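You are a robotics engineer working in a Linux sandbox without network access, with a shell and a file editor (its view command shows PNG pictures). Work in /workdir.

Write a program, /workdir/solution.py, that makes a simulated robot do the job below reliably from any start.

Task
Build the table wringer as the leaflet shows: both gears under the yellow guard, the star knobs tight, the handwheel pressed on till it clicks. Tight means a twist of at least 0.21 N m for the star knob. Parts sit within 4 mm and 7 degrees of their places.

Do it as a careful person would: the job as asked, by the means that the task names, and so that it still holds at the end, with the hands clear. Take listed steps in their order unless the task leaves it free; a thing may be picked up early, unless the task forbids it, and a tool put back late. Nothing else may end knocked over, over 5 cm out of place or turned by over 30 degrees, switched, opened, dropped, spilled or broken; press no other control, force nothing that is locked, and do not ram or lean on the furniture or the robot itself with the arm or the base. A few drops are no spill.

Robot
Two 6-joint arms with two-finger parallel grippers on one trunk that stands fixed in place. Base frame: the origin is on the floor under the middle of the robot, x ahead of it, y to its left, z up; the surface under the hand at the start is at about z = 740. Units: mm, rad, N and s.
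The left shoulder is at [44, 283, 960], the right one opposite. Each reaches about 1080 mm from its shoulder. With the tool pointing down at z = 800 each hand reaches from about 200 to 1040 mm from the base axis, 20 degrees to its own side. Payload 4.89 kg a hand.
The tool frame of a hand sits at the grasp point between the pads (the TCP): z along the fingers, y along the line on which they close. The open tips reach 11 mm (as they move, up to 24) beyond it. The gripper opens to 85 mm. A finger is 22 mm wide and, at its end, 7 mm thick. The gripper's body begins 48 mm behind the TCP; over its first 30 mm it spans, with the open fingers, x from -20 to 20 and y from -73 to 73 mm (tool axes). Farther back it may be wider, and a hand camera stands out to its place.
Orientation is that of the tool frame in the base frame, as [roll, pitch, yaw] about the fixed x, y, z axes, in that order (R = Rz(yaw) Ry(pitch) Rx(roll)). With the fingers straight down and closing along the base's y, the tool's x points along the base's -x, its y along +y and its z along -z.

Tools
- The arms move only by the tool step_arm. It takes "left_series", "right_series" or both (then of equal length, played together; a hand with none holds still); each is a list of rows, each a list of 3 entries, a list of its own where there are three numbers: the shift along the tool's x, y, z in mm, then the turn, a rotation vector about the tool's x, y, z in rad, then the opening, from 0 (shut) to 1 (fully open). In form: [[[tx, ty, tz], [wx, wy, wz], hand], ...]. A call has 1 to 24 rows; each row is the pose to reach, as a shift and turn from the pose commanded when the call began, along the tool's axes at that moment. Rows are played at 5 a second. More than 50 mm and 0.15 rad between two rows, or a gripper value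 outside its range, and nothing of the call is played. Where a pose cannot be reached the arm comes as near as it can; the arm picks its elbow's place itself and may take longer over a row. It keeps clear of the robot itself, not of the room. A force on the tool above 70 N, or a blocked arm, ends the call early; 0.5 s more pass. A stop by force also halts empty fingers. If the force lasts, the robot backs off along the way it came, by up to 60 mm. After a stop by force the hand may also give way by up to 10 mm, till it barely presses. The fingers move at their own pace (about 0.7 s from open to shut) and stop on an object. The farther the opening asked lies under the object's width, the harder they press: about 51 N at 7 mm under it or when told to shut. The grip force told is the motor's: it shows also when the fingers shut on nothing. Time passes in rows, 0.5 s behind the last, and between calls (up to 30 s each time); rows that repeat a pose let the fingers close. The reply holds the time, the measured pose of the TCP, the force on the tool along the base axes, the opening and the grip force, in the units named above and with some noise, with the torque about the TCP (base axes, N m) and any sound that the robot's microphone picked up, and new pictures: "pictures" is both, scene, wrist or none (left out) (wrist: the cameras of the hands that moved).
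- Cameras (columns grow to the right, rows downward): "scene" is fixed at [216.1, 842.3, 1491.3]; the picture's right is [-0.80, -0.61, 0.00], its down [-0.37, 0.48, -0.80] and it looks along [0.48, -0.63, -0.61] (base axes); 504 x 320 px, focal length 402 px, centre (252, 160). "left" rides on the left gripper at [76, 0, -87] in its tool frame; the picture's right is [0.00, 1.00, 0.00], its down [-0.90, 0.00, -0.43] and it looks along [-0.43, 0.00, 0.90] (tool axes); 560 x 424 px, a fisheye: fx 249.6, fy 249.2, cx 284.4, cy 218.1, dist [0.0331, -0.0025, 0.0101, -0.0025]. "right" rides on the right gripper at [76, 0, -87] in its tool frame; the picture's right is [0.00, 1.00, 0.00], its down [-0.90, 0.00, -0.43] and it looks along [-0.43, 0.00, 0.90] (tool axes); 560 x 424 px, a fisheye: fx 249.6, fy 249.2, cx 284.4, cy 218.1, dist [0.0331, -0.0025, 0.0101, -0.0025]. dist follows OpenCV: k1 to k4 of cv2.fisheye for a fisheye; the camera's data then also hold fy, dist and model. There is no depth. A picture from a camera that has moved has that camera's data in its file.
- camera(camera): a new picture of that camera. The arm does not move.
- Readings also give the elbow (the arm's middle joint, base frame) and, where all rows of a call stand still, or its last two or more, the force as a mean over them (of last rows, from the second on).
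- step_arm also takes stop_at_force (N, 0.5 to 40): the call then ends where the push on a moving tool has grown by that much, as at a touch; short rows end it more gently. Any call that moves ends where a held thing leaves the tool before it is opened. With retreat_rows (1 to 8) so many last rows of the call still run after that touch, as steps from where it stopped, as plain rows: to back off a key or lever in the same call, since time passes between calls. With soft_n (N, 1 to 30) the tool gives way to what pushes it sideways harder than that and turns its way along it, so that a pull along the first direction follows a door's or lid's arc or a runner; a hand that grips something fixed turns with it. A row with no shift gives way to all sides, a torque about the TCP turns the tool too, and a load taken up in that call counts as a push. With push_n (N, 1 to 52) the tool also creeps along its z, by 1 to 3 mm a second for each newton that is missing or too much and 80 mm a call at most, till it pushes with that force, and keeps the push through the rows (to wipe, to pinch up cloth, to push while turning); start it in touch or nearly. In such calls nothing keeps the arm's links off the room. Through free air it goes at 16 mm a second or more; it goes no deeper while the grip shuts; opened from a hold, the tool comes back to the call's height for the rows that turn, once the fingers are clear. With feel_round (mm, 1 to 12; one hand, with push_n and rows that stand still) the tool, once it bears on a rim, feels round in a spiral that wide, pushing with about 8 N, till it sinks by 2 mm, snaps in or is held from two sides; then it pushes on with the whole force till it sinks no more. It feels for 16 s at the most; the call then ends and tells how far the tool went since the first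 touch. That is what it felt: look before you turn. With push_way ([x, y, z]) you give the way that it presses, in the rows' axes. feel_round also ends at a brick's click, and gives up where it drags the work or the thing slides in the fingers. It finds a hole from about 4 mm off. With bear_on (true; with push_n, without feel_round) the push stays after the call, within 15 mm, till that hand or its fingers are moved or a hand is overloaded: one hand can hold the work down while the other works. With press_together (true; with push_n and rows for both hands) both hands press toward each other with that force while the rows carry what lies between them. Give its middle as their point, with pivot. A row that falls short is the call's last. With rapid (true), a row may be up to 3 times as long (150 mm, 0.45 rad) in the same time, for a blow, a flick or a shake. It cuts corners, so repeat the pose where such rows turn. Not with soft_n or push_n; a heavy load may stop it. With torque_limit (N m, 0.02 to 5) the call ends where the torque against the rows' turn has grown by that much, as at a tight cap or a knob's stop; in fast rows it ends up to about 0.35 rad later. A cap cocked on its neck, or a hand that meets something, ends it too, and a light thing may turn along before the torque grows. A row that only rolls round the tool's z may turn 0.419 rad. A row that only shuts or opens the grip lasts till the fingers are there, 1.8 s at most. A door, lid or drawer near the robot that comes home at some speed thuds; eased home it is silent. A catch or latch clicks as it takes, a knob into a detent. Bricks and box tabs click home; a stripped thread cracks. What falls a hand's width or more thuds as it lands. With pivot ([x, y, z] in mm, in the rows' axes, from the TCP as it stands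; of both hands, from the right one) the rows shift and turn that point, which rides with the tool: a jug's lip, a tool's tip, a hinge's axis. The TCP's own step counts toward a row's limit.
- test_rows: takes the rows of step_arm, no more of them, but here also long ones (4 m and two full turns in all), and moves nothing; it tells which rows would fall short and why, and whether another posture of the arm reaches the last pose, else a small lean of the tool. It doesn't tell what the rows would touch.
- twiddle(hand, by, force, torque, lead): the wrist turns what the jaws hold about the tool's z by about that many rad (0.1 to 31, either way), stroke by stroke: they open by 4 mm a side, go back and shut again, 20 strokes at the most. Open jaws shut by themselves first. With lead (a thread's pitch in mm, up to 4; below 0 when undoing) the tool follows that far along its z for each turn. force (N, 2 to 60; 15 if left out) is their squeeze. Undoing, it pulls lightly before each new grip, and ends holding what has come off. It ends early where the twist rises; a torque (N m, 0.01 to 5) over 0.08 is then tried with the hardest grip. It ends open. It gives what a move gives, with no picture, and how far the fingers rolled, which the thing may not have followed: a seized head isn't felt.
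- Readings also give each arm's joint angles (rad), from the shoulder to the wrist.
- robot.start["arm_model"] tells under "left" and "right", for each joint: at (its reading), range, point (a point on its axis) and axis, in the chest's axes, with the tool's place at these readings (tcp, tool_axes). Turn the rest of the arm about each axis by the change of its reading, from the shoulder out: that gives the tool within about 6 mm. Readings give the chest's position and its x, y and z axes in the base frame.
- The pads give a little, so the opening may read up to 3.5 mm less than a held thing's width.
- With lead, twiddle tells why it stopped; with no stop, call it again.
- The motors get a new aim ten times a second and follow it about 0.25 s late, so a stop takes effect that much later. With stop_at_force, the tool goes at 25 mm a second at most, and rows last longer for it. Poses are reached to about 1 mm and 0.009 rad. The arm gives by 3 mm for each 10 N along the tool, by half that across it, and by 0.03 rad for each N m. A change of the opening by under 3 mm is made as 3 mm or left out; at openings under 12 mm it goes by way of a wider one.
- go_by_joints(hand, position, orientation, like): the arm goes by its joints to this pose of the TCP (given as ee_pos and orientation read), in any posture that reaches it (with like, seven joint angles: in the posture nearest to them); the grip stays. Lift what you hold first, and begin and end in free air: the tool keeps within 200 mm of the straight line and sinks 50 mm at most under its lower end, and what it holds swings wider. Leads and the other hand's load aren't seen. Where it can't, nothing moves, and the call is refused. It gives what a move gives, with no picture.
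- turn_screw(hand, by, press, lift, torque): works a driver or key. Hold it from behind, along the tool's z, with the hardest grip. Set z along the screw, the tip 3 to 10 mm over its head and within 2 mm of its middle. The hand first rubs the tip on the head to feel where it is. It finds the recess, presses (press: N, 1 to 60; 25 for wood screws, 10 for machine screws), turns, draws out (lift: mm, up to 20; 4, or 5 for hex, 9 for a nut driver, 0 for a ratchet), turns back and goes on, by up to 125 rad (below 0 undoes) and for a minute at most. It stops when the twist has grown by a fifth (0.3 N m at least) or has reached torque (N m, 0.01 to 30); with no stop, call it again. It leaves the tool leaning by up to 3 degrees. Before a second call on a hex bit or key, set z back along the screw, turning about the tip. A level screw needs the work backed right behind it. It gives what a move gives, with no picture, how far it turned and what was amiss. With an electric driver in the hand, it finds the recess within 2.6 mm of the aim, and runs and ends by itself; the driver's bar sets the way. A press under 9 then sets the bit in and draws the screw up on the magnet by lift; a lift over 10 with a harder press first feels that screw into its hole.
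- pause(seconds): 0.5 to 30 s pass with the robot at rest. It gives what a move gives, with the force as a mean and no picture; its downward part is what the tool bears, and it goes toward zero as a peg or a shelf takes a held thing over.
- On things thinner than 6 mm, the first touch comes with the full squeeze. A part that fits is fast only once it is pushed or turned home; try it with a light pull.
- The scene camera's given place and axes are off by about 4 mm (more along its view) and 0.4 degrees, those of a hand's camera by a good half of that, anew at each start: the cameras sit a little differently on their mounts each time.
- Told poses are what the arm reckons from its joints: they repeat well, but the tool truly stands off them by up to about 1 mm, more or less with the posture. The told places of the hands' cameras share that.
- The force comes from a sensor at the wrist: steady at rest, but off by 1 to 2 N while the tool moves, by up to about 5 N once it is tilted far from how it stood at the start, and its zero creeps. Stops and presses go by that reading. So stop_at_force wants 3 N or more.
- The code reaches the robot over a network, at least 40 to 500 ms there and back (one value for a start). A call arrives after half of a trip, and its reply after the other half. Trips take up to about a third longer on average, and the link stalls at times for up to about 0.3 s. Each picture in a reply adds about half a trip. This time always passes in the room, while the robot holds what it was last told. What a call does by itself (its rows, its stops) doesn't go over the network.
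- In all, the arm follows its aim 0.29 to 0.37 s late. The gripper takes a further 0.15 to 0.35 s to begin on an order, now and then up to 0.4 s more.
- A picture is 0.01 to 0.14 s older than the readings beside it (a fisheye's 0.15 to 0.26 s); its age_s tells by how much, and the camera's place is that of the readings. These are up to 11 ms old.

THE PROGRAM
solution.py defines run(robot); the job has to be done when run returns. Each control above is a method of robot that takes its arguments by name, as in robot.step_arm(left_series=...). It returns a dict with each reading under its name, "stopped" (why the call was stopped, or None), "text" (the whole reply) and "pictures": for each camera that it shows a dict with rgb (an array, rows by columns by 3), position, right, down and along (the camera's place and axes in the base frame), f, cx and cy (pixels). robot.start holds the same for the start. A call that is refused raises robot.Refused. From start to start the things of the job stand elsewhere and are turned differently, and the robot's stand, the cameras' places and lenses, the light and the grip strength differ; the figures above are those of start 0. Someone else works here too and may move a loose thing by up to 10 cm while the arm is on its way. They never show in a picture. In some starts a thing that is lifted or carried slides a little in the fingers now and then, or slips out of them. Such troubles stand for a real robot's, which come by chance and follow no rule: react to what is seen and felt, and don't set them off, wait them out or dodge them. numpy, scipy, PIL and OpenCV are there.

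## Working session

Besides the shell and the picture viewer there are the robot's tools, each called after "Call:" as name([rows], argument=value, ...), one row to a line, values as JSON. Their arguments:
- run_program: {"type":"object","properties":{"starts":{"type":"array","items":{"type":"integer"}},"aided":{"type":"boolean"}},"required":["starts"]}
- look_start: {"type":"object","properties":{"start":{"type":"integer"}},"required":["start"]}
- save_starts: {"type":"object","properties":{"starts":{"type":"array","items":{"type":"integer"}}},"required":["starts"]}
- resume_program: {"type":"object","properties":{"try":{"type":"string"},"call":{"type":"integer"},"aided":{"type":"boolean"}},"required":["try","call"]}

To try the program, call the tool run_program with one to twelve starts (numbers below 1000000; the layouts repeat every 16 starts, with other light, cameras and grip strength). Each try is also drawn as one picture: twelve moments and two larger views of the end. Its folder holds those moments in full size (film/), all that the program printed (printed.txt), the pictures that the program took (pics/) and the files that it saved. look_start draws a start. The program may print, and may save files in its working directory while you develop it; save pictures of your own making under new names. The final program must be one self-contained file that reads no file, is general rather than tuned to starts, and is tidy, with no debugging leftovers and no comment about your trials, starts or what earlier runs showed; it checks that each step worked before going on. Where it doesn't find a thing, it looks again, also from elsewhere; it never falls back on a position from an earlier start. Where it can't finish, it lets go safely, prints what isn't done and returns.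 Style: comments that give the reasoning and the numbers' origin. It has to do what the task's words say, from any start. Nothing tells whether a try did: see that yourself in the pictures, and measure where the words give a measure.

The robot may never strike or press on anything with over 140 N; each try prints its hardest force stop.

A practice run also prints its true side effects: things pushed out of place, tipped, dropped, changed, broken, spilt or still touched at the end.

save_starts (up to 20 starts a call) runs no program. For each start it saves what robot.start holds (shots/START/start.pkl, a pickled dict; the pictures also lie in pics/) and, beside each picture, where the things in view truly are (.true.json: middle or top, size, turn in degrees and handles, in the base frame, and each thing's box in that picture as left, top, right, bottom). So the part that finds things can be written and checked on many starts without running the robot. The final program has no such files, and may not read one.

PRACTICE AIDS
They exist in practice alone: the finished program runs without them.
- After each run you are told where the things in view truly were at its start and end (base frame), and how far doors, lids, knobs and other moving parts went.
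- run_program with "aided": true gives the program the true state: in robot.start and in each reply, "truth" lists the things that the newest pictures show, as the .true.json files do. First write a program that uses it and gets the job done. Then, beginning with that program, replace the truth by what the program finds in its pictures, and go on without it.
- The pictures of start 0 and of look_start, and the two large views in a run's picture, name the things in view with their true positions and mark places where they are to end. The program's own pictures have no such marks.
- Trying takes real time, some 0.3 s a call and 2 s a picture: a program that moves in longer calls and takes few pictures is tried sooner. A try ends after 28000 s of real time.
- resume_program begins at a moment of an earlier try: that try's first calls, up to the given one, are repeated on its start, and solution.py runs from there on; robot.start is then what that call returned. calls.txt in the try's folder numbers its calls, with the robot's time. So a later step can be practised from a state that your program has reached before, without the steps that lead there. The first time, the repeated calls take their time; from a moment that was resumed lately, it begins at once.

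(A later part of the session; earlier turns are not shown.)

```bash
cd /workdir/dev; cat src/60_parts.py
```

```text
# ---------------------------------------------------------------- the parts

PLAY = 11.0  # by so much the fingers open beyond a part's width
ROOMY = 25.0  # gap kept on the way from place to place


class Thing:
    """Something that stands in the room."""

    colour = "wood"  # that of the stands
    hints = ()  # poses at which to look first, while it is not sure where it is

    def __init__(self, shape, pose):
        self.shape, self.pose = shape, pose

    @property
    def middle(self):
        return carry(self.pose, self.shape.middle)

    @property
    def balls(self):
        return carry_balls(self.pose, self.shape.balls)

    def widened(self, margin):
        """A box round it, with a margin."""
        return Thing(Shape([box(*zip(self.shape.low - margin, self.shape.high + margin))], 100), self.pose)

    def gaps(self, balls):
        """Distance from each ball to the boxes round this thing's solids."""
        middles, radii = carry(inv(self.pose), balls[..., :3]), balls[..., 3]
        gaps = box_distance(middles, self.shape.low, self.shape.high) - radii
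        near, boxes = gaps < ROOMY, self.shape.boxes
        gaps[near] = box_distance(middles[near][:, None], boxes[:, 0], boxes[:, 1]).min(1) - radii[near]
        return gaps


class Part(Thing):
    def __init__(self, kind, pose):
        super().__init__(kind.shape, pose)
        self.kind, self.colour = kind, kind.colour
        self.laid_out = self.taken_from = pose  # where it stood by itself at first, and last
        self.seat = None  # its pose in the frame, once it is built in


def box_distance(points, low, high):
    return norm(np.maximum(0, np.maximum(low - points, points - high)))


class Grip:
    """A way to hold a part: the tool's pose in the part's frame, and what speaks against it."""

    def __init__(self, pose, width=0.0, cost=0.0, fits=True, skew=0.0):
        self.pose, self.width, self.cost = pose, width, cost
        self.fits = fits  # whether the part can go into the frame like this
        self.skew = skew  # the closing pads turn the part on the table by this much
        self.opening = width + PLAY + 30 * abs(np.sin(skew))

    def moved(self, motion, cost):
        return Grip(motion @ self.pose, self.width, self.cost + cost, self.fits)


def astride(closing, middle, width, lean, past):
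    """The two tool poses whose pads close on two parallel faces, with the tips `past` a point.

    They lean about the line on which the pads close, which leaves these flat on the faces.
    """
    along = carry(turn(lean * closing), -Z)
    poses = np.array([shift(middle + along * (past - tip_reach(width)))] * 2)
    poses[:, :3, :3] = [np.c_[np.cross(side * closing, along), side * closing, along] for side in BOTH]
    return poses


def grips(closing, middle, width, floor, leans=range(-60, 61, 10), cost=0.0, fits=True, skew=0.0):
    """Grips from above; a lean adds up to 170 mm of reach.

    The tips go up to 11 mm past `middle`, but no corner of theirs below `floor`.
    """
    return [Grip(pose, width, cost + (lean / (45 * DEG)) ** 2, fits, skew)
            for lean in np.array(leans) * DEG
            for pose in astride(closing, middle, width, lean,
                                min(11, (middle[2] - floor - 11 * abs(np.sin(lean))) / np.cos(lean)))]


def spare_grips(closing, middle, width, leans=range(-180, 180, 15)):
    """Grips from every side, deep and shallow, for a part that has fallen."""
    return [Grip(pose, width, 4 - past / 8, False) for lean in leans for past in (9, 4, -1)
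            for pose in astride(closing, middle, width, lean * DEG, past)]


def block_grips(height, floor):
    """A block goes in held by its flanges; the other grips only fetch it from awkward places."""
    middle, steep = (0, 0, height), [s * lean for s in BOTH for lean in (35, 42, 48, 54)]
    found = grips(X, middle, 24, floor) + grips(Y, middle, 35.4, 2.5, cost=0.5, fits=False)
    for closing, width in (X, 24), (Y, 35.4):
        found += spare_grips(closing, middle, width)
        for skew in (-25, -13, 13, 25):
            found += grips(closing, middle, width, 2.5, steep, 1 + abs(skew) / 25, False, skew * DEG)
    return found


def plank_grips(size, height, floor, places, price):
    """Across a long part; the farther from its middle, the more it hangs."""
    width, thickness = size
    found = [grip for x in places for grip in grips(Y, (x, 0, height), width, floor, cost=abs(x) / price)]
    for x in (-50, 0, 50):  # after a fall also from below, or by its faces
        found += spare_grips(Y, (x, 0, height), width, range(-180, 180, 20))
        found += [grip.moved(shift(thickness / 2 * Z) @ turn(s * np.pi / 2 * X), 1) for s in BOTH
                  for grip in spare_grips(Y, (x, 0, width / 2 - 12), thickness, (-30, 0, 30))]
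    return found


def roller_grips():
    """Square to the axis, so that it cannot roll out; shallow where something lies beside it."""
    return ([grip for x in (0, -25, 25, -45, 45) for floor in (-9, -3)
             for grip in grips(Y, (x, 0, 0), 36, floor, [0], abs(x) / 20 + (floor + 9) / 2)]
            + [grip for x in (-55, 0, 55) for grip in spare_grips(Y, (x, 0, 0), 36, (-40, -20, 20, 40))
               if grip.cost < 4])


def guard_grips():
    return (grips(Y, (-2, 0, 77), 52, 55) + spare_grips(Y, (0, 0, 75), 52) + spare_grips(Y, (0, 0, 14), 52)
            + [grip for y in (-17, 17) for grip in grips(X, (0, y, 75), 24, 55, cost=1, fits=False)
               + spare_grips(X, (0, y, 75), 24)])


def knob_grips():
    """The less the hand leans, the truer it feels the twist."""
    middle = (0, 0, 12.5)
    return ([grip for lean in range(-30, 31, 10)
             for grip in grips(Y, middle, KNOB_WIDTH, 4, [lean], abs(lean) / 20)]
            + grips(Y, middle, KNOB_WIDTH, 4, fits=False) + spare_grips(Y, middle, KNOB_WIDTH))


def wheel_grips():
    """By the rim, best at the top as it is laid out; by the handle or the hub, if it has fallen flat."""
    found = [grip.moved(turn(angle * DEG * X), min(3, abs(angle) / 40)) for angle in range(-40, 221, 20)
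             for grip in grips(X, (0, 0, 36), 13.4, 25, [0])]
    for angle in np.arange(0, 180, 20) * DEG:
        found += [grip.moved(shift(28, 36, -2) @ turn(angle * X) @ turn(np.pi / 2 * Y), 3)
                  for grip in grips(Y, (0, 0, 0), 13, -14, range(-50, 51, 25), fits=False)]
        found += [grip.moved(turn(angle * X) @ turn(-np.pi / 2 * Y), 3)
                  for grip in grips(Y, (0, 0, 11), 25, 7.3, (-15, 0, 15), fits=False)]
    return found


class Kind:
    """What all parts of one sort share.

    `stands` and `falls` name directions of the part that may point down: with the first it can be
    put on the table, best of all with the very first; with the others it may happen to land.
    """

    def __init__(self, name, shape, colour, count, holds, level, order=1, axis=Z, rest=0.0,
                 stands=(-Z,), falls=()):
        self.name, self.shape, self.colour, self.count = name, shape, colour, count
        self.level = level  # height over its origin of the outline that shows best from above
        self.rest = rest  # height of its origin over the table as it is laid out
        self.body = np.vstack([prism.corners for prism in shape.solids if not prism.colour])
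        self.marks = [prism for prism in shape.solids if prism.colour in COLOURS]  # tell end from end
        self.colours = [colour] + [prism.colour for prism in self.marks]
        self.period = 2 * np.pi / (min(order, 6) if axis is Z else 1)  # of its look from above
        self.copies = np.array([turn(axis * 2 * np.pi * i / order) for i in range(order)])
        self.spins = axis * (order >= ROUND)  # the axis about which any turn is as good
        self.long = shape.size.max() > 150
        # Turned half round, most parts have nearly the same outline.
        self.twins = [about((self.body.min(0) + self.body.max(0)) / 2, turn(np.pi * axis))
                      for axis in (0 * X, X, Y, Z)]
        turns = [tilt(down, -Z) for down in (*stands, *falls)]
        self.lies = [shift(-shape.underside(pose) * Z) @ pose for pose in turns]
        self.stands = self.lies[:len(stands)]
        itself = Thing(shape, np.eye(4))  # a hand from any side may be stopped by the part itself
        self.holds = sorted(
            (grip for grip in holds if grip.fits
             or itself.gaps(carry_balls(grip.pose, hand_balls(round(grip.opening)))).min() > 0),
            key=lambda grip: grip.cost)


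KNOB_WIDTH = 31.5  # as the fingers read it, however they meet the lobes
ROUND = 24  # a round part is tried in steps of 15 degrees
FRAME = Kind("frame", frame_shape(), "green", 1, [], 12)
BRONZE = Kind("bronze block", bronze_shape(), "bronze", 2, block_grips(7, 2.5), 11, 2,
              stands=(-Z, X, Y, Z))
PAN = Kind("drip pan", pan_shape(), "steel", 1, plank_grips((56, 16), 10, 3, range(-60, 61, 20), 50), 12, 2,
           falls=(Y, Z))
CREAM, BLUE = (Kind(colour + " roller", roller_shape(colour == "cream"), colour, 1, roller_grips(),
                    0, 2 * ROUND, X, 25.5, stands=(), falls=(-Z,)) for colour in ("cream", "blue"))
BLACK = Kind("black block", black_shape(), "black", 2, block_grips(14, 8.5), 15, 2, stands=(-Z, X, Y),
             falls=((9.5, 0, 8.1), (0, 9.5, 13.8), (8, 0, -5), (0, 8, -5.3), Z))  # on its pin or its legs
SPRING = Kind("spring", spring_shape(), "red", 2,
              grips(Y, (0, 0, 12), 17, 4) + spare_grips(Y, (0, 0, 11), 17), 12, ROUND, stands=(-Z, X),
              falls=(Z,))
SPRING.copies = np.vstack([SPRING.copies, SPRING.copies @ about(SPRING.shape.middle, turn(np.pi * X))])
GUARD = Kind("guard", guard_shape(), "yellow", 1, guard_grips(), 88, stands=(-Z, -X, X, Y, -Y), falls=(Z,))
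BAR = Kind("top bar", plate_shape(250.5, 57.5, 12, [(s * POST_X, t * STUD_Y) for s in BOTH for t in BOTH]),
           "green", 1, plank_grips((57.5, 12), 7, 2.5, (0, -20, 20), 25), 10, 2, falls=(Y, Z))
KNOB = Kind("star knob", knob_shape(), "black", 2, knob_grips(), 14, ROUND,
            stands=(-Z, X, Z), falls=((6.5, 0, -7.5),))
BOARD = Kind("feed board", plate_shape(200, 58, 8, [(s * LEG_X, 0) for s in BOTH]), "wood", 2,
             plank_grips((58, 8), 4, -0.5, (0,), 1) + grips(Y, (0, 0, 4), 58, 1, cost=1), 7, 2, rest=12.0,
             falls=(Y, Z))
WHEEL = Kind("handwheel", wheel_shape(), "red", 1, wheel_grips(), 0, rest=53.0,
             stands=(-X,), falls=[(87, -34, 0)] + [carry(turn(i * 30 * DEG * X), Z) for i in range(12)])
WHEEL.twins = [turn(np.pi * side * Z) @ turn(i * 20 * DEG * X) for side in (0, 1) for i in range(18)]
```

```bash
cd /workdir/dev; cat src/65_search.py
```

```text
# ---------------------------------------------------------------- finding parts

CELL = 3.0  # of the map from above; about two pixels
TABLE_TOP = Thing(Shape([box((590, 1070), span(680), (-1, 0))], 100), shift(TABLE * Z))  # roughly, to the leaflet
FLAT = np.array([8, 8, 0.01, 1e-4, 1e-4, 0.2])  # how far off a part may be that stands on the table


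def footprint(shape, lie, level):
    """A kernel for the map from above: positive on a shape's cut at a level, negative round it."""
    half = int(norm(shape.size) / 2 / CELL) + 6
    inside = np.zeros((2 * half + 1,) * 2, np.uint8)
    for prism in shape.solids:
        corners = carry(lie, prism.corners)
        if corners[:, 2].min() <= level <= corners[:, 2].max():
            cells = 16 * (corners[:, 1::-1] / CELL + half)
            cv2.fillConvexPoly(inside, cv2.convexHull(cells.round().astype(np.int32)), 1, shift=4)
    inside = cv2.dilate(inside, cv2.getStructuringElement(cv2.MORPH_ELLIPSE, (3, 3)))  # for blur
    around = cv2.dilate(inside, cv2.getStructuringElement(cv2.MORPH_ELLIPSE, (9, 9))) - inside
    return (inside / inside.sum() - around / around.sum()).astype(np.float32)


def patches(kind, views, known):
    """Where the views show patches of a kind's colour and outline: for each, poses to try."""
    lie, level = shift(kind.rest * Z), kind.rest + kind.level
    grid = ground_grid(TABLE + level, CELL)
    votes, weights = np.zeros((2, *grid.shape[:2]), np.float32)
    for view in views:
        pixels = view.pixels(grid)
        weight = (sample(view.clear * ~view.covered(known), pixels)
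                  * (300 / norm(grid - view.eye)) ** 3)  # near views are sharper and steeper
        votes += weight * sample(np.float32(view.coloured(kind.colour)), pixels)
        weights += weight
    chart = votes / (weights + 0.05)
    length = kind.shape.size[:2].max()
    yaws = np.arange(0, kind.period - 0.01, np.pi / max(6, int(length / 8)))
    scores = np.array([cv2.filter2D(chart, -1, footprint(kind.shape, turn(yaw * Z) @ lie, level))
                       for yaw in yaws])
    best = scores.max(0)
    least = max(0.15, 0.6 * best.max())
    for _ in range(5):
        row, column = np.unravel_index(best.argmax(), best.shape)
        if best[row, column] < least:
            break
        near = norm(grid - grid[row, column]) < max(20, length / 3)
        best[near] = 0
        poses = [on_table(*grid[near][score[near].argmax(), :2], yaw) @ lie
                 for yaw, score in zip(yaws, scores)]
        if length > 60:  # a long patch tells the heading but for a half turn, and its ends poorly
            first = scores[:, row, column].argmax()
            ends = poses[first % round(np.pi / yaws[1])::round(np.pi / yaws[1])]
            poses = [pose @ shift(slide * X) for pose in ends for slide in (0, -12, 12)]
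        yield poses


def best_fit(kind, guesses, views, known):
    """Fits a kind's edges from several first guesses; gives the best pose and the share found."""
    middle = carry(guesses[0], kind.shape.middle)
    views = sorted((view for view in views if view.shows(middle[None])[0]),
                   key=lambda view: norm(view.eye - middle))[:4]
    screens = [thing for thing in known if norm(thing.middle - middle) < 350]
    marks = [(view, np.float32(view.coloured(mark.colour)), mark.corners.mean(0)[None])
             for view in views for mark in kind.marks]

    def merit(result):
        pose, found = result
        return found + sum(0.3 / len(marks) * sample(mask, view.pixels(carry(pose, point)))[0]
                           for view, mask, point in marks)

    pose, _ = max((fit(kind.shape, guess, views, FLAT, (6, 4, 3, 2), screens) for guess in guesses), key=merit)
    pose, found = fit(kind.shape, pose, views, FLAT, (3, 2, 1.5), screens)
    if kind is FRAME and views:  # it is sought before the cameras are calibrated, so they disagree
        found = np.mean([fit(kind.shape, pose, [view], [2, 2, 2, 0.01, 0.01, 0.01], (5, 3, 2, 1.5), screens)[1]
                         for view in views])
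    return pose, found


def unexplained(colour, view, known):
    """Mask of the pixels of a colour that no known thing accounts for."""
    mask = view.coloured(colour)
    for own in COLOURS:  # the ranges overlap
        if np.any(mask & view.coloured(own)):
            mask &= ~(view.coloured(own) & view.covered(known, colour=own))
    return mask * view.clear


def lumps(kind, views, known, places):
    """Clouds of points where the views agree on an unexplained part's colour; near some places first."""
    grid = np.array([ground_grid(TABLE + height, 5.0) for height in range(4, 190, 7)])
    votes = np.zeros((*grid.shape[:3], 2), np.float32)
    for view in views:
        mask = np.dstack([unexplained(kind.colour, view, known), view.clear])
        votes += [sample(mask, pixels) for pixels in view.pixels(grid)]
    score = ndimage.uniform_filter(votes[..., 0] / (votes[..., 1] + 1), (1, 3, 3))
    score *= 1 - (grid[..., 2] - TABLE) / 1000  # of the points on one sight line, the lowest is likeliest
    nearby = 1 / (1 + np.min([norm(grid - place) for place in places], 0) / 150)
    clouds = []
    while score.max() > 0.25 and len(clouds) < 8:
        peak = np.unravel_index((score * (score > 0.25) * nearby).argmax(), score.shape)
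        labels = ndimage.label(ndimage.maximum_filter(score, (1, 5, 5)) > 0.8 * score[peak])[0]
        own = labels == labels[peak]
        clouds.append(grid[own & (score > 0.8 * score[own].max())])
        score[own | (norm(grid[..., :2] - clouds[-1].mean(0)[:2]) < 40)] = 0
    return clouds


def judge(kind, views, known):
    """A function that rates the result of a fit from 0 to 1, by edges and by colour alike.

    The colour counts as far as there is more of it just inside the outline than just outside.
    """
    if kind.colour == "steel":
        return lambda result: result[1]
    masks = []
    for view, colour in itertools.product(views, kind.colours):
        own = unexplained(colour, view, known) > 0
        masks.append((view, colour, own, (view.clear > 0) & (own | ~view.coloured(colour))))

    def merit(result):
        part, inside, outside = Part(kind, result[0]), [[0]], [[0]]
        bands = {view: view.outlined([part], 4, known) for view in views}
        for view, colour, own, telling in masks:
            band = bands[view] & telling
            inside.append(own[band & view.covered([part], 0, colour)])
            outside.append(own[band & view.covered([part], 5, colour) & ~view.covered([part], 0)])
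        return (result[1] + np.concatenate(inside).mean() - np.concatenate(outside).mean()) / 2

    return merit


def tangent_planes(kind, cloud, view, known):
    """Planes (outward normal, offset) through the eye that touch a part's patch of colour."""
    middle, half = cloud.mean(0), norm(kind.shape.size) * 0.75
    screen = shift(middle) @ tilt(Z, unit(middle - view.eye))  # square to the line of sight
    places = np.mgrid[-half:half, -half:half, :1].reshape(3, *[int(np.ceil(2 * half))] * 2).transpose(1, 2, 0)
    patch = sample(unexplained(kind.colour, view, known), view.pixels(carry(screen, places))) > 0.5
    labels = ndimage.label(ndimage.binary_dilation(patch, iterations=int(half / 20)))[0] * patch
    votes = np.bincount(labels.ravel(), np.exp(-(3 * norm(places) / half) ** 2).ravel())[1:]
    if not len(votes):
        return np.zeros((0, 4))
    ways = plane_axes(np.arange(16) * np.pi / 8)[0]
    slopes = (places[labels == 1 + votes.argmax()] @ ways.T).max(0) / norm(middle - view.eye)
    normals = (ways - slopes[:, None] * Z) @ screen[:3, :3].T / np.hypot(1, slopes)[:, None]
    return np.c_[normals, normals @ view.eye]


def attitudes(kind, cloud, views, known):
    """Poses, of any orientation, in which a part just fills its patches of colour."""
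    planes = np.vstack([tangent_planes(kind, cloud, view, known) for view in views])
    normals, offsets = planes[:, :3], planes[:, 3] - planes[:, :3] @ cloud.mean(0)
    corners = kind.body[ConvexHull(kind.body).vertices] - kind.shape.middle
    solver = np.linalg.solve(normals.T @ normals + 0.05 * np.eye(3), normals.T).T

    def misfit(turns):
        room = offsets - (normals @ turns @ corners.T).max(-1)
        shifts = room @ solver
        for _ in range(6):  # where the part is hidden, its patch ends too early
            shifts += np.clip(room - shifts @ normals.T, -1.5, 3) @ solver
        return np.log1p((room - shifts @ normals.T) ** 2 / 2).sum(-1), shifts

    random, turns = np.random.default_rng(0), np.zeros((0, 3, 3))
    tries = Rotation.random(2000, random).as_matrix()
    for rotation in tries[misfit(tries)[0].argsort()[:600]]:  # the 24 best that differ by over 30 degrees
        if len(turns) < 24 and np.all(np.einsum("nij,cij->nc", turns, rotation @ kind.copies[:, :3, :3]) < 2.73):
            turns = np.vstack([turns, [rotation]])
    for spread in 0.15, 0.08, 0.04, 0.02:
        if spread * kind.shape.size.max() > 3.5:  # the fit of the edges does the rest
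            tries = Rotation.from_rotvec(random.normal(0, spread, (60, 3))).as_matrix()[:, None] @ turns
            turns = tries[misfit(tries)[0].argmin(0), np.arange(len(turns))]
    poses = np.array([shift(cloud.mean(0) + way) for way in misfit(turns)[1]])
    poses[:, :3, :3] = turns
    return list(poses @ shift(-kind.shape.middle))


def slants(view, known):
    """Per pixel, a quadratic form that is 1 along a sharp edge of no known thing and -1 across it."""
    logs = np.log(view.smooth + 30)
    logs -= cv2.GaussianBlur(logs, (0, 0), 2)  # takes out shading and shadows
    dx, dy = (cv2.Scharr(logs, -1, *order) / 32 for order in ((1, 0), (0, 1)))
    xx, xy, yy = (cv2.GaussianBlur(both.mean(2), (0, 0), 0.8) for both in (dx * dx, dx * dy, dy * dy))
    telling = view.clear * view.covered([TABLE_TOP]) * ~view.outlined(known, 3, known)
    form = np.dstack([yy - xx, -2 * xy, -2 * xy, xx - yy]) * (telling / (xx + yy + 0.02 ** 2))[..., None]
    return cv2.GaussianBlur(form, (0, 0), 1.5)


def along_edges(shape, place, views, known):
    """Poses near a place in which a long part's edges run along unexplained edges in the pictures.

    This needs no colour, so it also finds the mirroring pan and the green bar on the green frame.
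    """
    step = 4.0
    grid = np.r_[place[:2] - 220, TABLE - 2 * step] + step * np.moveaxis(np.indices((110, 110, 55)), 0, -1)
    solid = grid[..., 2] < TABLE
    for thing in known:
        near = box_distance(carry(inv(thing.pose), grid), thing.shape.low, thing.shape.high) == 0
        solid[near] |= thing.shape.holds(carry(inv(thing.pose), grid[near]))
    field = np.zeros((*solid.shape, 3, 3), np.float32)  # the same forms, for directions in the room
    for view in views:
        pixels = view.pixels(grid)
        slopes = np.float32(np.stack(np.gradient(pixels, axis=(0, 1, 2)), -2))
        slopes /= np.sqrt(np.sum(slopes ** 2, (-1, -2), keepdims=True) / 2) + 1e-9
        forms = sample(slants(view, known), pixels).reshape(*solid.shape, 2, 2)
        field += slopes @ forms @ np.swapaxes(slopes, -1, -2) / len(views)
    field[solid] = -0.2 * np.eye(3)
    picks = np.linspace(0, len(shape.points) - 1, 60).astype(int)

    def support(field, turns, middles):
        points, ways = (rows @ np.swapaxes(turns, 1, 2)
                        for rows in (shape.points[picks] - shape.middle, shape.along[picks]))
        cells = np.rint((points + middles[:, None] - grid[0, 0, 0]) / step).astype(int)
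        forms = field[tuple(np.moveaxis(np.clip(cells, 0, np.array(solid.shape) - 1), -1, 0))]
        return np.einsum("npi,npij,npj->n", ways, forms, ways)

    # Many poses are tried at random; the best are shaken about, ever more gently, in an ever sharper field.
    random = np.random.default_rng(0)
    turns = Rotation.from_euler("xyz", random.uniform(-1, 1, (60000, 3)) * [np.pi, 0.9, np.pi]).as_matrix()
    middles = np.r_[place[:2], TABLE + 85] + random.uniform(-1, 1, (60000, 3)) * [120, 120, 80]
    for blur, count in (2.5, 3000), (2, 1000), (1.5, 500), (1, 300), (0.5, 200):
        soft = ndimage.gaussian_filter(field, (blur, blur, blur, 0, 0))
        scores = support(soft, turns, middles)
        best = scores.argsort()[-count:]
        turns, middles, scores = turns[best], middles[best], scores[best]
        for _ in range(30):
            turned = turns @ Rotation.from_rotvec(random.normal(0, blur, (count, 3)) * [0.12, 0.025, 0.025]).as_matrix()
            moved = middles + np.einsum("nij,nj->ni", turns, random.normal(0, blur, (count, 3)) * [4, 2, 2])
            tried = support(soft, turned, moved)
            better = tried > scores
            turns[better], middles[better], scores[better] = turned[better], moved[better], tried[better]
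    poses = []
    for i in np.argsort(-scores):  # the best that differ
        pose = shift(middles[i] - turns[i] @ shape.middle)
        pose[:3, :3] = turns[i]
        if all(norm(carry(pose, shape.middle) - carry(other, shape.middle)) > 5
               or np.abs(pose.T @ other).diagonal()[:3].min() < 0.99 for other in poses):
            poses.append(pose)
    return poses[:16]


def open_side(pose, views, known):
    """The pan's pose or that turned over: only its open side shows the edges of its floor."""
    def vote(pose):
        screens = [Thing(PAN.shape, pose), *known]
        seen = sum(len(visible_edges(PAN_FLOOR, pose, view, screens)) for view in views)
        return seen * (fit(PAN_FLOOR, pose, views, [0.5] * 3 + [0.005] * 3, (3, 2), screens)[1] - 0.3)

    return max(pose, pose @ PAN.twins[1], key=vote)


def floors(point, known):
    """Heights of the table and of the tops of known things under a point."""
    tops = [TABLE]
    for thing in known:
        for prism in thing.shape.solids:
            top = carry(thing.pose, prism.corners)[:, 2].max()
            if top < point[2] and thing.gaps(np.array([[*point[:2], top, 0]]))[0] < 1:
                tops.append(top)
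    return {TABLE, max(tops)}


def clearance(shape, pose, known):
    """The gap between a shape and what is nearest to it; below 0 as far as it reaches into that."""
    points = carry(pose, shape.points)
    gaps = [points[:, 2].min() - TABLE]
    for thing in known:
        local = carry(inv(thing.pose), points)
        gaps += [(local @ prism.normals.T - prism.offsets).max(1).min() for prism in thing.shape.solids]
    return min(gaps)


def free_fit(kind, guesses, views, known):
    """Fits a part that may lie anyhow; gives the best pose and its merit."""
    shape, judged = kind.shape, judge(kind, views, known)
    doubt = [4] * 3 + [8 / shape.size.max()] * 3

    def merit(result):  # nothing floats, and nothing lies in something else
        return judged(result) - max(0, abs(clearance(shape, result[0], known)) - 2.5) / 25

    def rank(result):  # of two poses that fit as well, the one that explains more edges is right
        edges = sum(len(visible_edges(shape, result[0], view, known)) for view in views)
        return merit(result) + 0.15 * np.log1p(edges * result[1])

    def best(poses):
        return sorted((fit(shape, pose, views, doubt, (6, 4, 3, 2, 1.5), known) for pose in poses),
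                      key=rank, reverse=True)[:4]

    likeliest = best(guesses)[:max(2, 16 // len(kind.twins))]
    results, level = best(pose @ twin for pose, _ in likeliest for twin in kind.twins), []
    for pose, _ in results:  # if it nearly rests on one of its sides, it does so exactly
        up = max((lie[2, :3] for lies in kind.lies for lie in lies @ kind.copies), key=lambda up: up @ pose[2, :3])
        middle = carry(pose, shape.middle)
        pose = about(middle, tilt(pose[:3, :3] @ up, Z)) @ pose
        level += [fit(shape, shift((floor - shape.underside(pose)) * Z) @ pose, views, FLAT, (5, 3, 2, 1.5), known)
                  for floor in floors(middle, known)]
    flat = max(level, key=rank)
    pose, found = flat if rank(flat) > rank(results[0]) - 0.1 else results[0]
    if kind is PAN:
        pose = open_side(pose, views, known)
    elif kind in (BAR, BOARD) and pose[2, 2] < 0:  # their two faces are alike
        pose = pose @ kind.twins[1]
    return pose, merit((pose, found))


def first_guesses(kind, place, views, known):
    """Poses to try for a part that may lie anyhow near a place."""
    guesses = along_edges(kind.shape, place, views, known) if kind.long else []
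    for lump in lumps(kind, views, known, [place])[:2] if kind is not PAN else []:
        if norm(lump.mean(0) - place) < 100 + kind.shape.size.max() / 2:
            guesses += attitudes(kind, lump, views, known)
    return guesses
```

```bash
cd /workdir/dev; cat src/70_room.py
```

```text
# ---------------------------------------------------------------- paths and grips

TIGHT = 5.0  # least gap at a grip: the models and the arm are each good to 1 or 2 mm
LIFT = 40.0  # takes a part out of its stand and over its low neighbours

# Taking a part somewhere: `tool` is the tool's pose in the part's frame, `goal` the part's new pose.
# From a goal in the air, the other arm makes the `onward` Move.
Move = collections.namedtuple("Move", "cost part arm grip tool goal onward", defaults=(None, None))


def way_through(*offsets):
    """The shifts, some 20 mm apart, along straight lines from a place through offsets from it."""
    corners = [np.eye(4)] + [shift(offset) for offset in offsets]
    return np.vstack([corners[:1]] + [between(a, b) for a, b in zip(corners, corners[1:])])


UP = way_through(LIFT * Z)


class Room:
    """The two arms and what stands on the table; plans moves that touch nothing."""

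    def __init__(self, robot):
        self.robot = robot
        self.arms = self.left, self.right = Arm(robot, "left"), Arm(robot, "right")
        self.things = []
        self.tried = collections.Counter()  # a price on the grips of a step's earlier tries
        self.area = None  # least and greatest x and y at which things were found on the table

    def other(self, arm):
        return self.right if arm is self.left else self.left

    def gaps(self, arm, joints, opening, ignore=(), loaded=False, alone=False):
        """For rows of joint angles, the least gap between the arm and the rest."""
        balls = arm.balls(joints, opening, loaded)
        gaps = balls[..., 2] - balls[..., 3] - TABLE + 2
        for thing in self.things:
            if thing is not arm.load and thing not in ignore:
                gaps = np.minimum(gaps, thing.gaps(balls))
        gaps += 3 * (balls[..., 3] < 6.5)  # the pads' place is known best, and they have to come near
        if not alone:
            other = self.other(arm)
            theirs = other.balls(other.joints(other.pose[None], checked=False), other.opening)[0]
            return np.minimum(gaps.min(1), apart(balls, theirs[theirs[:, 3] > 7]) - 15)
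        return gaps.min(1)

    def route(self, arm, goal):
        """Tool poses along a free way to the goal, or None.

        The joints move evenly, so the wrist never winds up.  Where something is in the way,
        the hand first backs off along its fingers or straight up, or the arm lifts from the
        shoulder, which raises the hand without turning it.
        """
        tools = np.array([arm.pose, goal])
        ends = np.array([arm.joints(arm.pose, checked=False), arm.joints(goal)])
        opening = max(arm.opening, arm.asked)
        if np.isnan(ends).any():
            return None
        end_gaps = self.gaps(arm, ends, opening, loaded=True)
        lever = np.array([900, 900, 650, 350, 300, 120])  # mm of travel for a radian of each joint

        def through(corners):
            return np.vstack([np.linspace(a, b, int(norm((b - a) * lever) / 15) + 2)
                              for a, b in zip(corners, corners[1:])])

        def free(corners, share):
            joints = through(corners)
            away = norm(arm.skeleton(joints)[0][:, None, :3, 3] - tools[:, :3, 3])
            # Near its ends the way may be as narrow as they are.
            need = np.minimum(ROOMY, (end_gaps - 2 + 0.25 * np.maximum(0, away - 70)).min(1))
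            return np.all(self.gaps(arm, joints, opening, loaded=True) >= np.minimum(need, share * need))

        @functools.cache
        def outlet(end, share, back, up, lift):
            backed = arm.joints(shift(up * Z) @ tools[end] @ shift(-back * Z)) if back or up else ends[end]
            corners = [ends[end], backed, backed - lift / 900 * np.array([0, 1, 0, 1, 0, 0])]
            return corners if not np.isnan(backed).any() and free(corners, share) else None

        detours = [(back, up, lift) for back, up in ((0, 0), (60, 0), (0, 70), (120, 0), (0, 140))
                   for lift in (0, 45, 90, 150, 230, 340)]
        for share in 1, 0.4:  # a narrower way is better than none
            for first, last in sorted(itertools.product(detours, repeat=2), key=np.sum):
                out, home = outlet(0, share, *first), outlet(1, share, *last)
                if out and home and free([out[-1], home[-1]], share):
                    poses = arm.skeleton(through(out + home[::-1]))[0]
                    return thinned(np.vstack([poses[:-1], [goal]]), 35 if arm.load else 45)
        return None

    def travel(self, arm, goal):
        way = self.route(arm, goal)
        if way is None:
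            raise Trouble(f"no free way for the {arm.side} arm")
        if not arm.play(way):
            raise Trouble(f"the {arm.side} arm was stopped on its way: {arm.stopped}")

    def both(self, ways, opening, **options):
        for arm in self.arms:
            arm.asked = opening
        return play_together(self.arms, ways, **options)

    def park(self, arm):
        """High up at its own side an arm is out of the other's way."""
        goal = shift(520, -arm.sense * 500, TABLE + 300) @ DOWN
        if norm(arm.pose[:3, 3] - goal[:3, 3]) > 30:
            self.travel(arm, goal)

    def crowding(self, arm, tool, grip, way, ignore):
        """Cost of gripping or letting go at a pose: loaded along a way from it, empty behind it."""
        loaded, empty = arm.joints(way @ tool), arm.joints(np.linspace(tool, arm.behind(tool), 5))
        if not np.all(np.vstack([loaded, empty])[:, 2] > 0.2):  # a nearly straight elbow, or NaN
            return np.inf
        return nearness(np.r_[self.gaps(arm, loaded, grip.width, ignore, alone=True),
                              self.gaps(arm, empty, grip.opening, ignore, alone=True)])

    def access(self, arm, part, grip, poses, prices, way, limit=np.inf):
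        """Of several poses of a part, the one that suits a grip best: its cost and the pose.

        `way` holds the motions, in the room, that the part makes from there: one row for
        all poses, or one for each.
        """
        tools = poses @ grip.pose
        ways = np.broadcast_to(way.reshape(len(way), -1, 4, 4), (len(way), len(poses), 4, 4))
        costs = effort(arm, ways @ tools) + prices
        best = np.inf, None
        for i in np.argsort(costs)[:30]:  # gaps take long to work out, so the likeliest first
            if costs[i] >= min(best[0], limit):
                break
            cost = costs[i] + self.crowding(arm, tools[i], grip, ways[:, i], [part])
            if cost < best[0]:
                best = cost, poses[i]
        return best

    def lift(self, part):
        """How far a part is raised before it is carried off: till nothing stands close beside it."""
        for height in LIFT * np.arange(1, 6):
            balls = part.balls + [0, 0, height, 0]
            if all(thing is part or thing.gaps(balls).min() > 0 for thing in self.things):
                break
        return height

    def choose(self, parts, goals, prices, way, fitting=True):
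        """The best Move that takes one of the parts to one of the goals in one grip, or None."""
        best, ups = None, [way_through(self.lift(part) * Z) for part in parts]
        holds = [grip for grip in parts[0].kind.holds if grip.fits or not fitting]
        for grip, arm, (part, up) in itertools.product(holds, self.arms, zip(parts, ups)):
            cost = grip.cost + self.tried[arm, grip]
            limit = (best.cost if best else np.inf) - cost
            if limit <= 0 or (grip.skew and part.pose[2, 2] < 0.99):
                continue
            held = part.pose @ turn(grip.skew * Z)
            taking, start = self.access(arm, part, grip, held @ part.kind.copies, 0, up, limit)
            if taking < limit:
                leaving, goal = self.access(arm, part, grip, goals, prices, way, limit - taking)
                if taking + leaving < limit:
                    best = Move(cost + taking + leaving, part, arm, grip,
                                inv(part.pose) @ start @ grip.pose, goal @ inv(start) @ held)
        return best

    def free_spots(self, part, lie, keep_out=()):
        """Poses on the table where a part has room round it, and a price for how little."""
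        # The table is known to be there, and clear, only among the things found on it.
        (near, right), (far, left) = self.area
        spots = np.array([on_table(x, y, yaw) for x in np.arange(near + 15, far, 30)
                          for y in np.arange(right + 15, left, 30) for yaw in np.arange(24) * 15 * DEG])
        foot = carry_balls(lie, part.shape.balls)
        balls = carry_balls(spots, foot[foot[:, 2] < 20] + [0, 0, 0, 5])
        gaps = ROOMY * np.all((balls[..., :2] > self.area[0]) & (balls[..., :2] < self.area[1]), (1, 2))
        for thing in [*self.things, *keep_out]:
            if thing is not part:
                gaps[gaps > 0] = np.minimum(gaps[gaps > 0], thing.gaps(balls[gaps > 0]).min(1))
        prices = 2 * (1 - gaps / ROOMY) + norm(spots[:, :3, 3] - part.pose[:3, 3]) / 500
        return spots[gaps > 0] @ lie, prices[gaps > 0]

    def stopover(self, part, lie, goals, prices, way, fitting=True):
        """A Move to a lie on the table from which some arm can take the part to a goal, or None."""
        spots, spot_prices = self.free_spots(part, lie)
        onward = np.full(len(spots), np.inf)
        for grip, arm in itertools.product(part.kind.holds, self.arms):
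            if ((grip.fits or not fitting) and grip.cost < onward.min(initial=np.inf) + 2
                    and lie[2, :3] @ grip.pose[:3, 2] < -0.45):  # the hand comes from above
                leaving, _ = self.access(arm, part, grip, goals, prices, way)
                onward = np.minimum(onward, grip.cost + leaving + effort(arm, spots[None] @ grip.pose))
        for _ in range(8):  # so far only the reach was weighed, not the room for the next grip
            move = self.choose([part], spots, onward + spot_prices, UP, fitting=False)
            if not move:
                break
            now, part.pose = part.pose, move.goal
            suits, part.pose = self.choose([part], goals, prices, way, fitting), now
            if suits:
                return move
            onward[norm(spots[:, :3, 3] - move.goal[:3, 3]) < 35] = np.inf
        return None

    def meeting(self, part, goals, prices, way):
        """A Move into the air, where the other hand takes a part over for a goal; or None."""
        kind, up, givers, takers = part.kind, way_through(self.lift(part) * Z), [], []
        for grip, arm in itertools.product(kind.holds, self.arms):
            price = grip.cost + self.tried[arm, grip]
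            cost, start = self.access(arm, part, grip, part.pose @ kind.copies, price, up)
            if cost < np.inf:
                givers.append(Move(cost, part, arm, grip, inv(part.pose) @ start @ grip.pose))
            cost, goal = self.access(arm, part, grip, goals, prices + price, way) if grip.fits else (np.inf, None)
            if cost < np.inf:
                takers += [Move(cost, part, arm, grip, copy @ grip.pose, goal @ inv(copy))
                           for copy in kind.copies[::1 + len(kind.copies) // 10]]
        places = np.array([shift(x, y, TABLE + height) for x in (730, 830) for y in (-300, 0, 300)
                           for height in (150, 220, 290)])
        turns = np.array([turn(vector) for vector in Rotation.random(300, 0).as_rotvec()])
        spots = (places[:, None] @ turns @ shift(-kind.shape.middle)).reshape(-1, 4, 4)
        balls = carry_balls(spots, kind.shape.balls)
        spots = spots[np.min([thing.gaps(balls).min(1) for thing in self.things if thing is not part], 0) > ROOMY]
        back, found = np.array([shift(-far * Z) for far in (0, 35, 70)]), []  # both hands pass these

        def hand(move):
            return carry_balls(move.tool @ back, hand_balls(round(move.grip.opening)))

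        for giver, taker in sorted(itertools.product(givers, takers), key=lambda pair: pair[0].cost + pair[1].cost):
            pair = giver, taker
            if giver.arm is taker.arm or min(apart(hand(a), hand(b)[0]).min() for a, b in (pair, pair[::-1])) < 10:
                continue
            costs = (sum(effort(move.arm, spots @ move.tool @ back[:, None]) + move.cost for move in pair)
                     + (spots[:, 2, 3] - TABLE) / 100)
            for i in np.argsort(costs)[:np.isfinite(costs).sum()][:15]:
                joints = [move.arm.joints(spots[i] @ move.tool @ back) for move in pair]
                ours, theirs = (move.arm.balls(rows, move.grip.opening) for move, rows in zip(pair, joints))
                if (apart(ours[:1], theirs[0][theirs[0][:, 3] > 30]) > ROOMY
                        and apart(theirs, ours[0][ours[0][:, 3] > 30]).min() > ROOMY
                        and all(self.gaps(move.arm, rows, move.grip.opening, [part], alone=True).min() > ROOMY
                                for move, rows in zip(pair, joints))):
                    found.append(giver._replace(cost=costs[i], goal=spots[i], onward=taker))
                    break
            if len(found) == 25:
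                break
        return min(found, key=lambda move: move.cost, default=None)

    def move_aside(self, part, keep_out):
        """A Move that takes a part to any spot clear of some things, or None."""
        for lie in part.kind.stands:
            if lie[2, 2] > part.pose[2, 2] - 0.5:  # no farther from upright than it is
                move = self.choose([part], *self.free_spots(part, lie, keep_out), UP, fitting=False)
                if move:
                    return move
        return None


def effort(arm, tools):
    """How hard it is for an arm to pass through tool poses (first index); upright is easiest."""
    strain = arm.strain(tools)
    return (strain.mean(0) + strain.max(0)) / 2 + (1 + tools[0, ..., 2, 2]) / 2


def apart(balls, others):
    """The least gap between some balls, or each row of balls, and other balls."""
    return np.min([(norm(balls[..., :3] - ball[:3]) - balls[..., 3] - ball[3]).min(-1) for ball in others], 0)


def nearness(gaps):
    """The cost of coming so near to things."""
    return np.inf if gaps.min() < TIGHT else 4 * max(0, 1 - gaps.min() / 15) ** 2


def thinned(poses, step):
    """As few of the poses as keep the rows within step_arm's limits (50 mm, 0.15 rad)."""
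    kept, last = [], poses[0]
    for pose, following in zip(poses, poses[1:]):
        way = twist(inv(last) @ following)
        if norm(way[:3]) > step or norm(way[3:]) > 0.135:
            kept += list(between(last, pose, step, 0.135))
            last = pose
    return np.array(kept + list(between(last, poses[-1], step, 0.135)))
```

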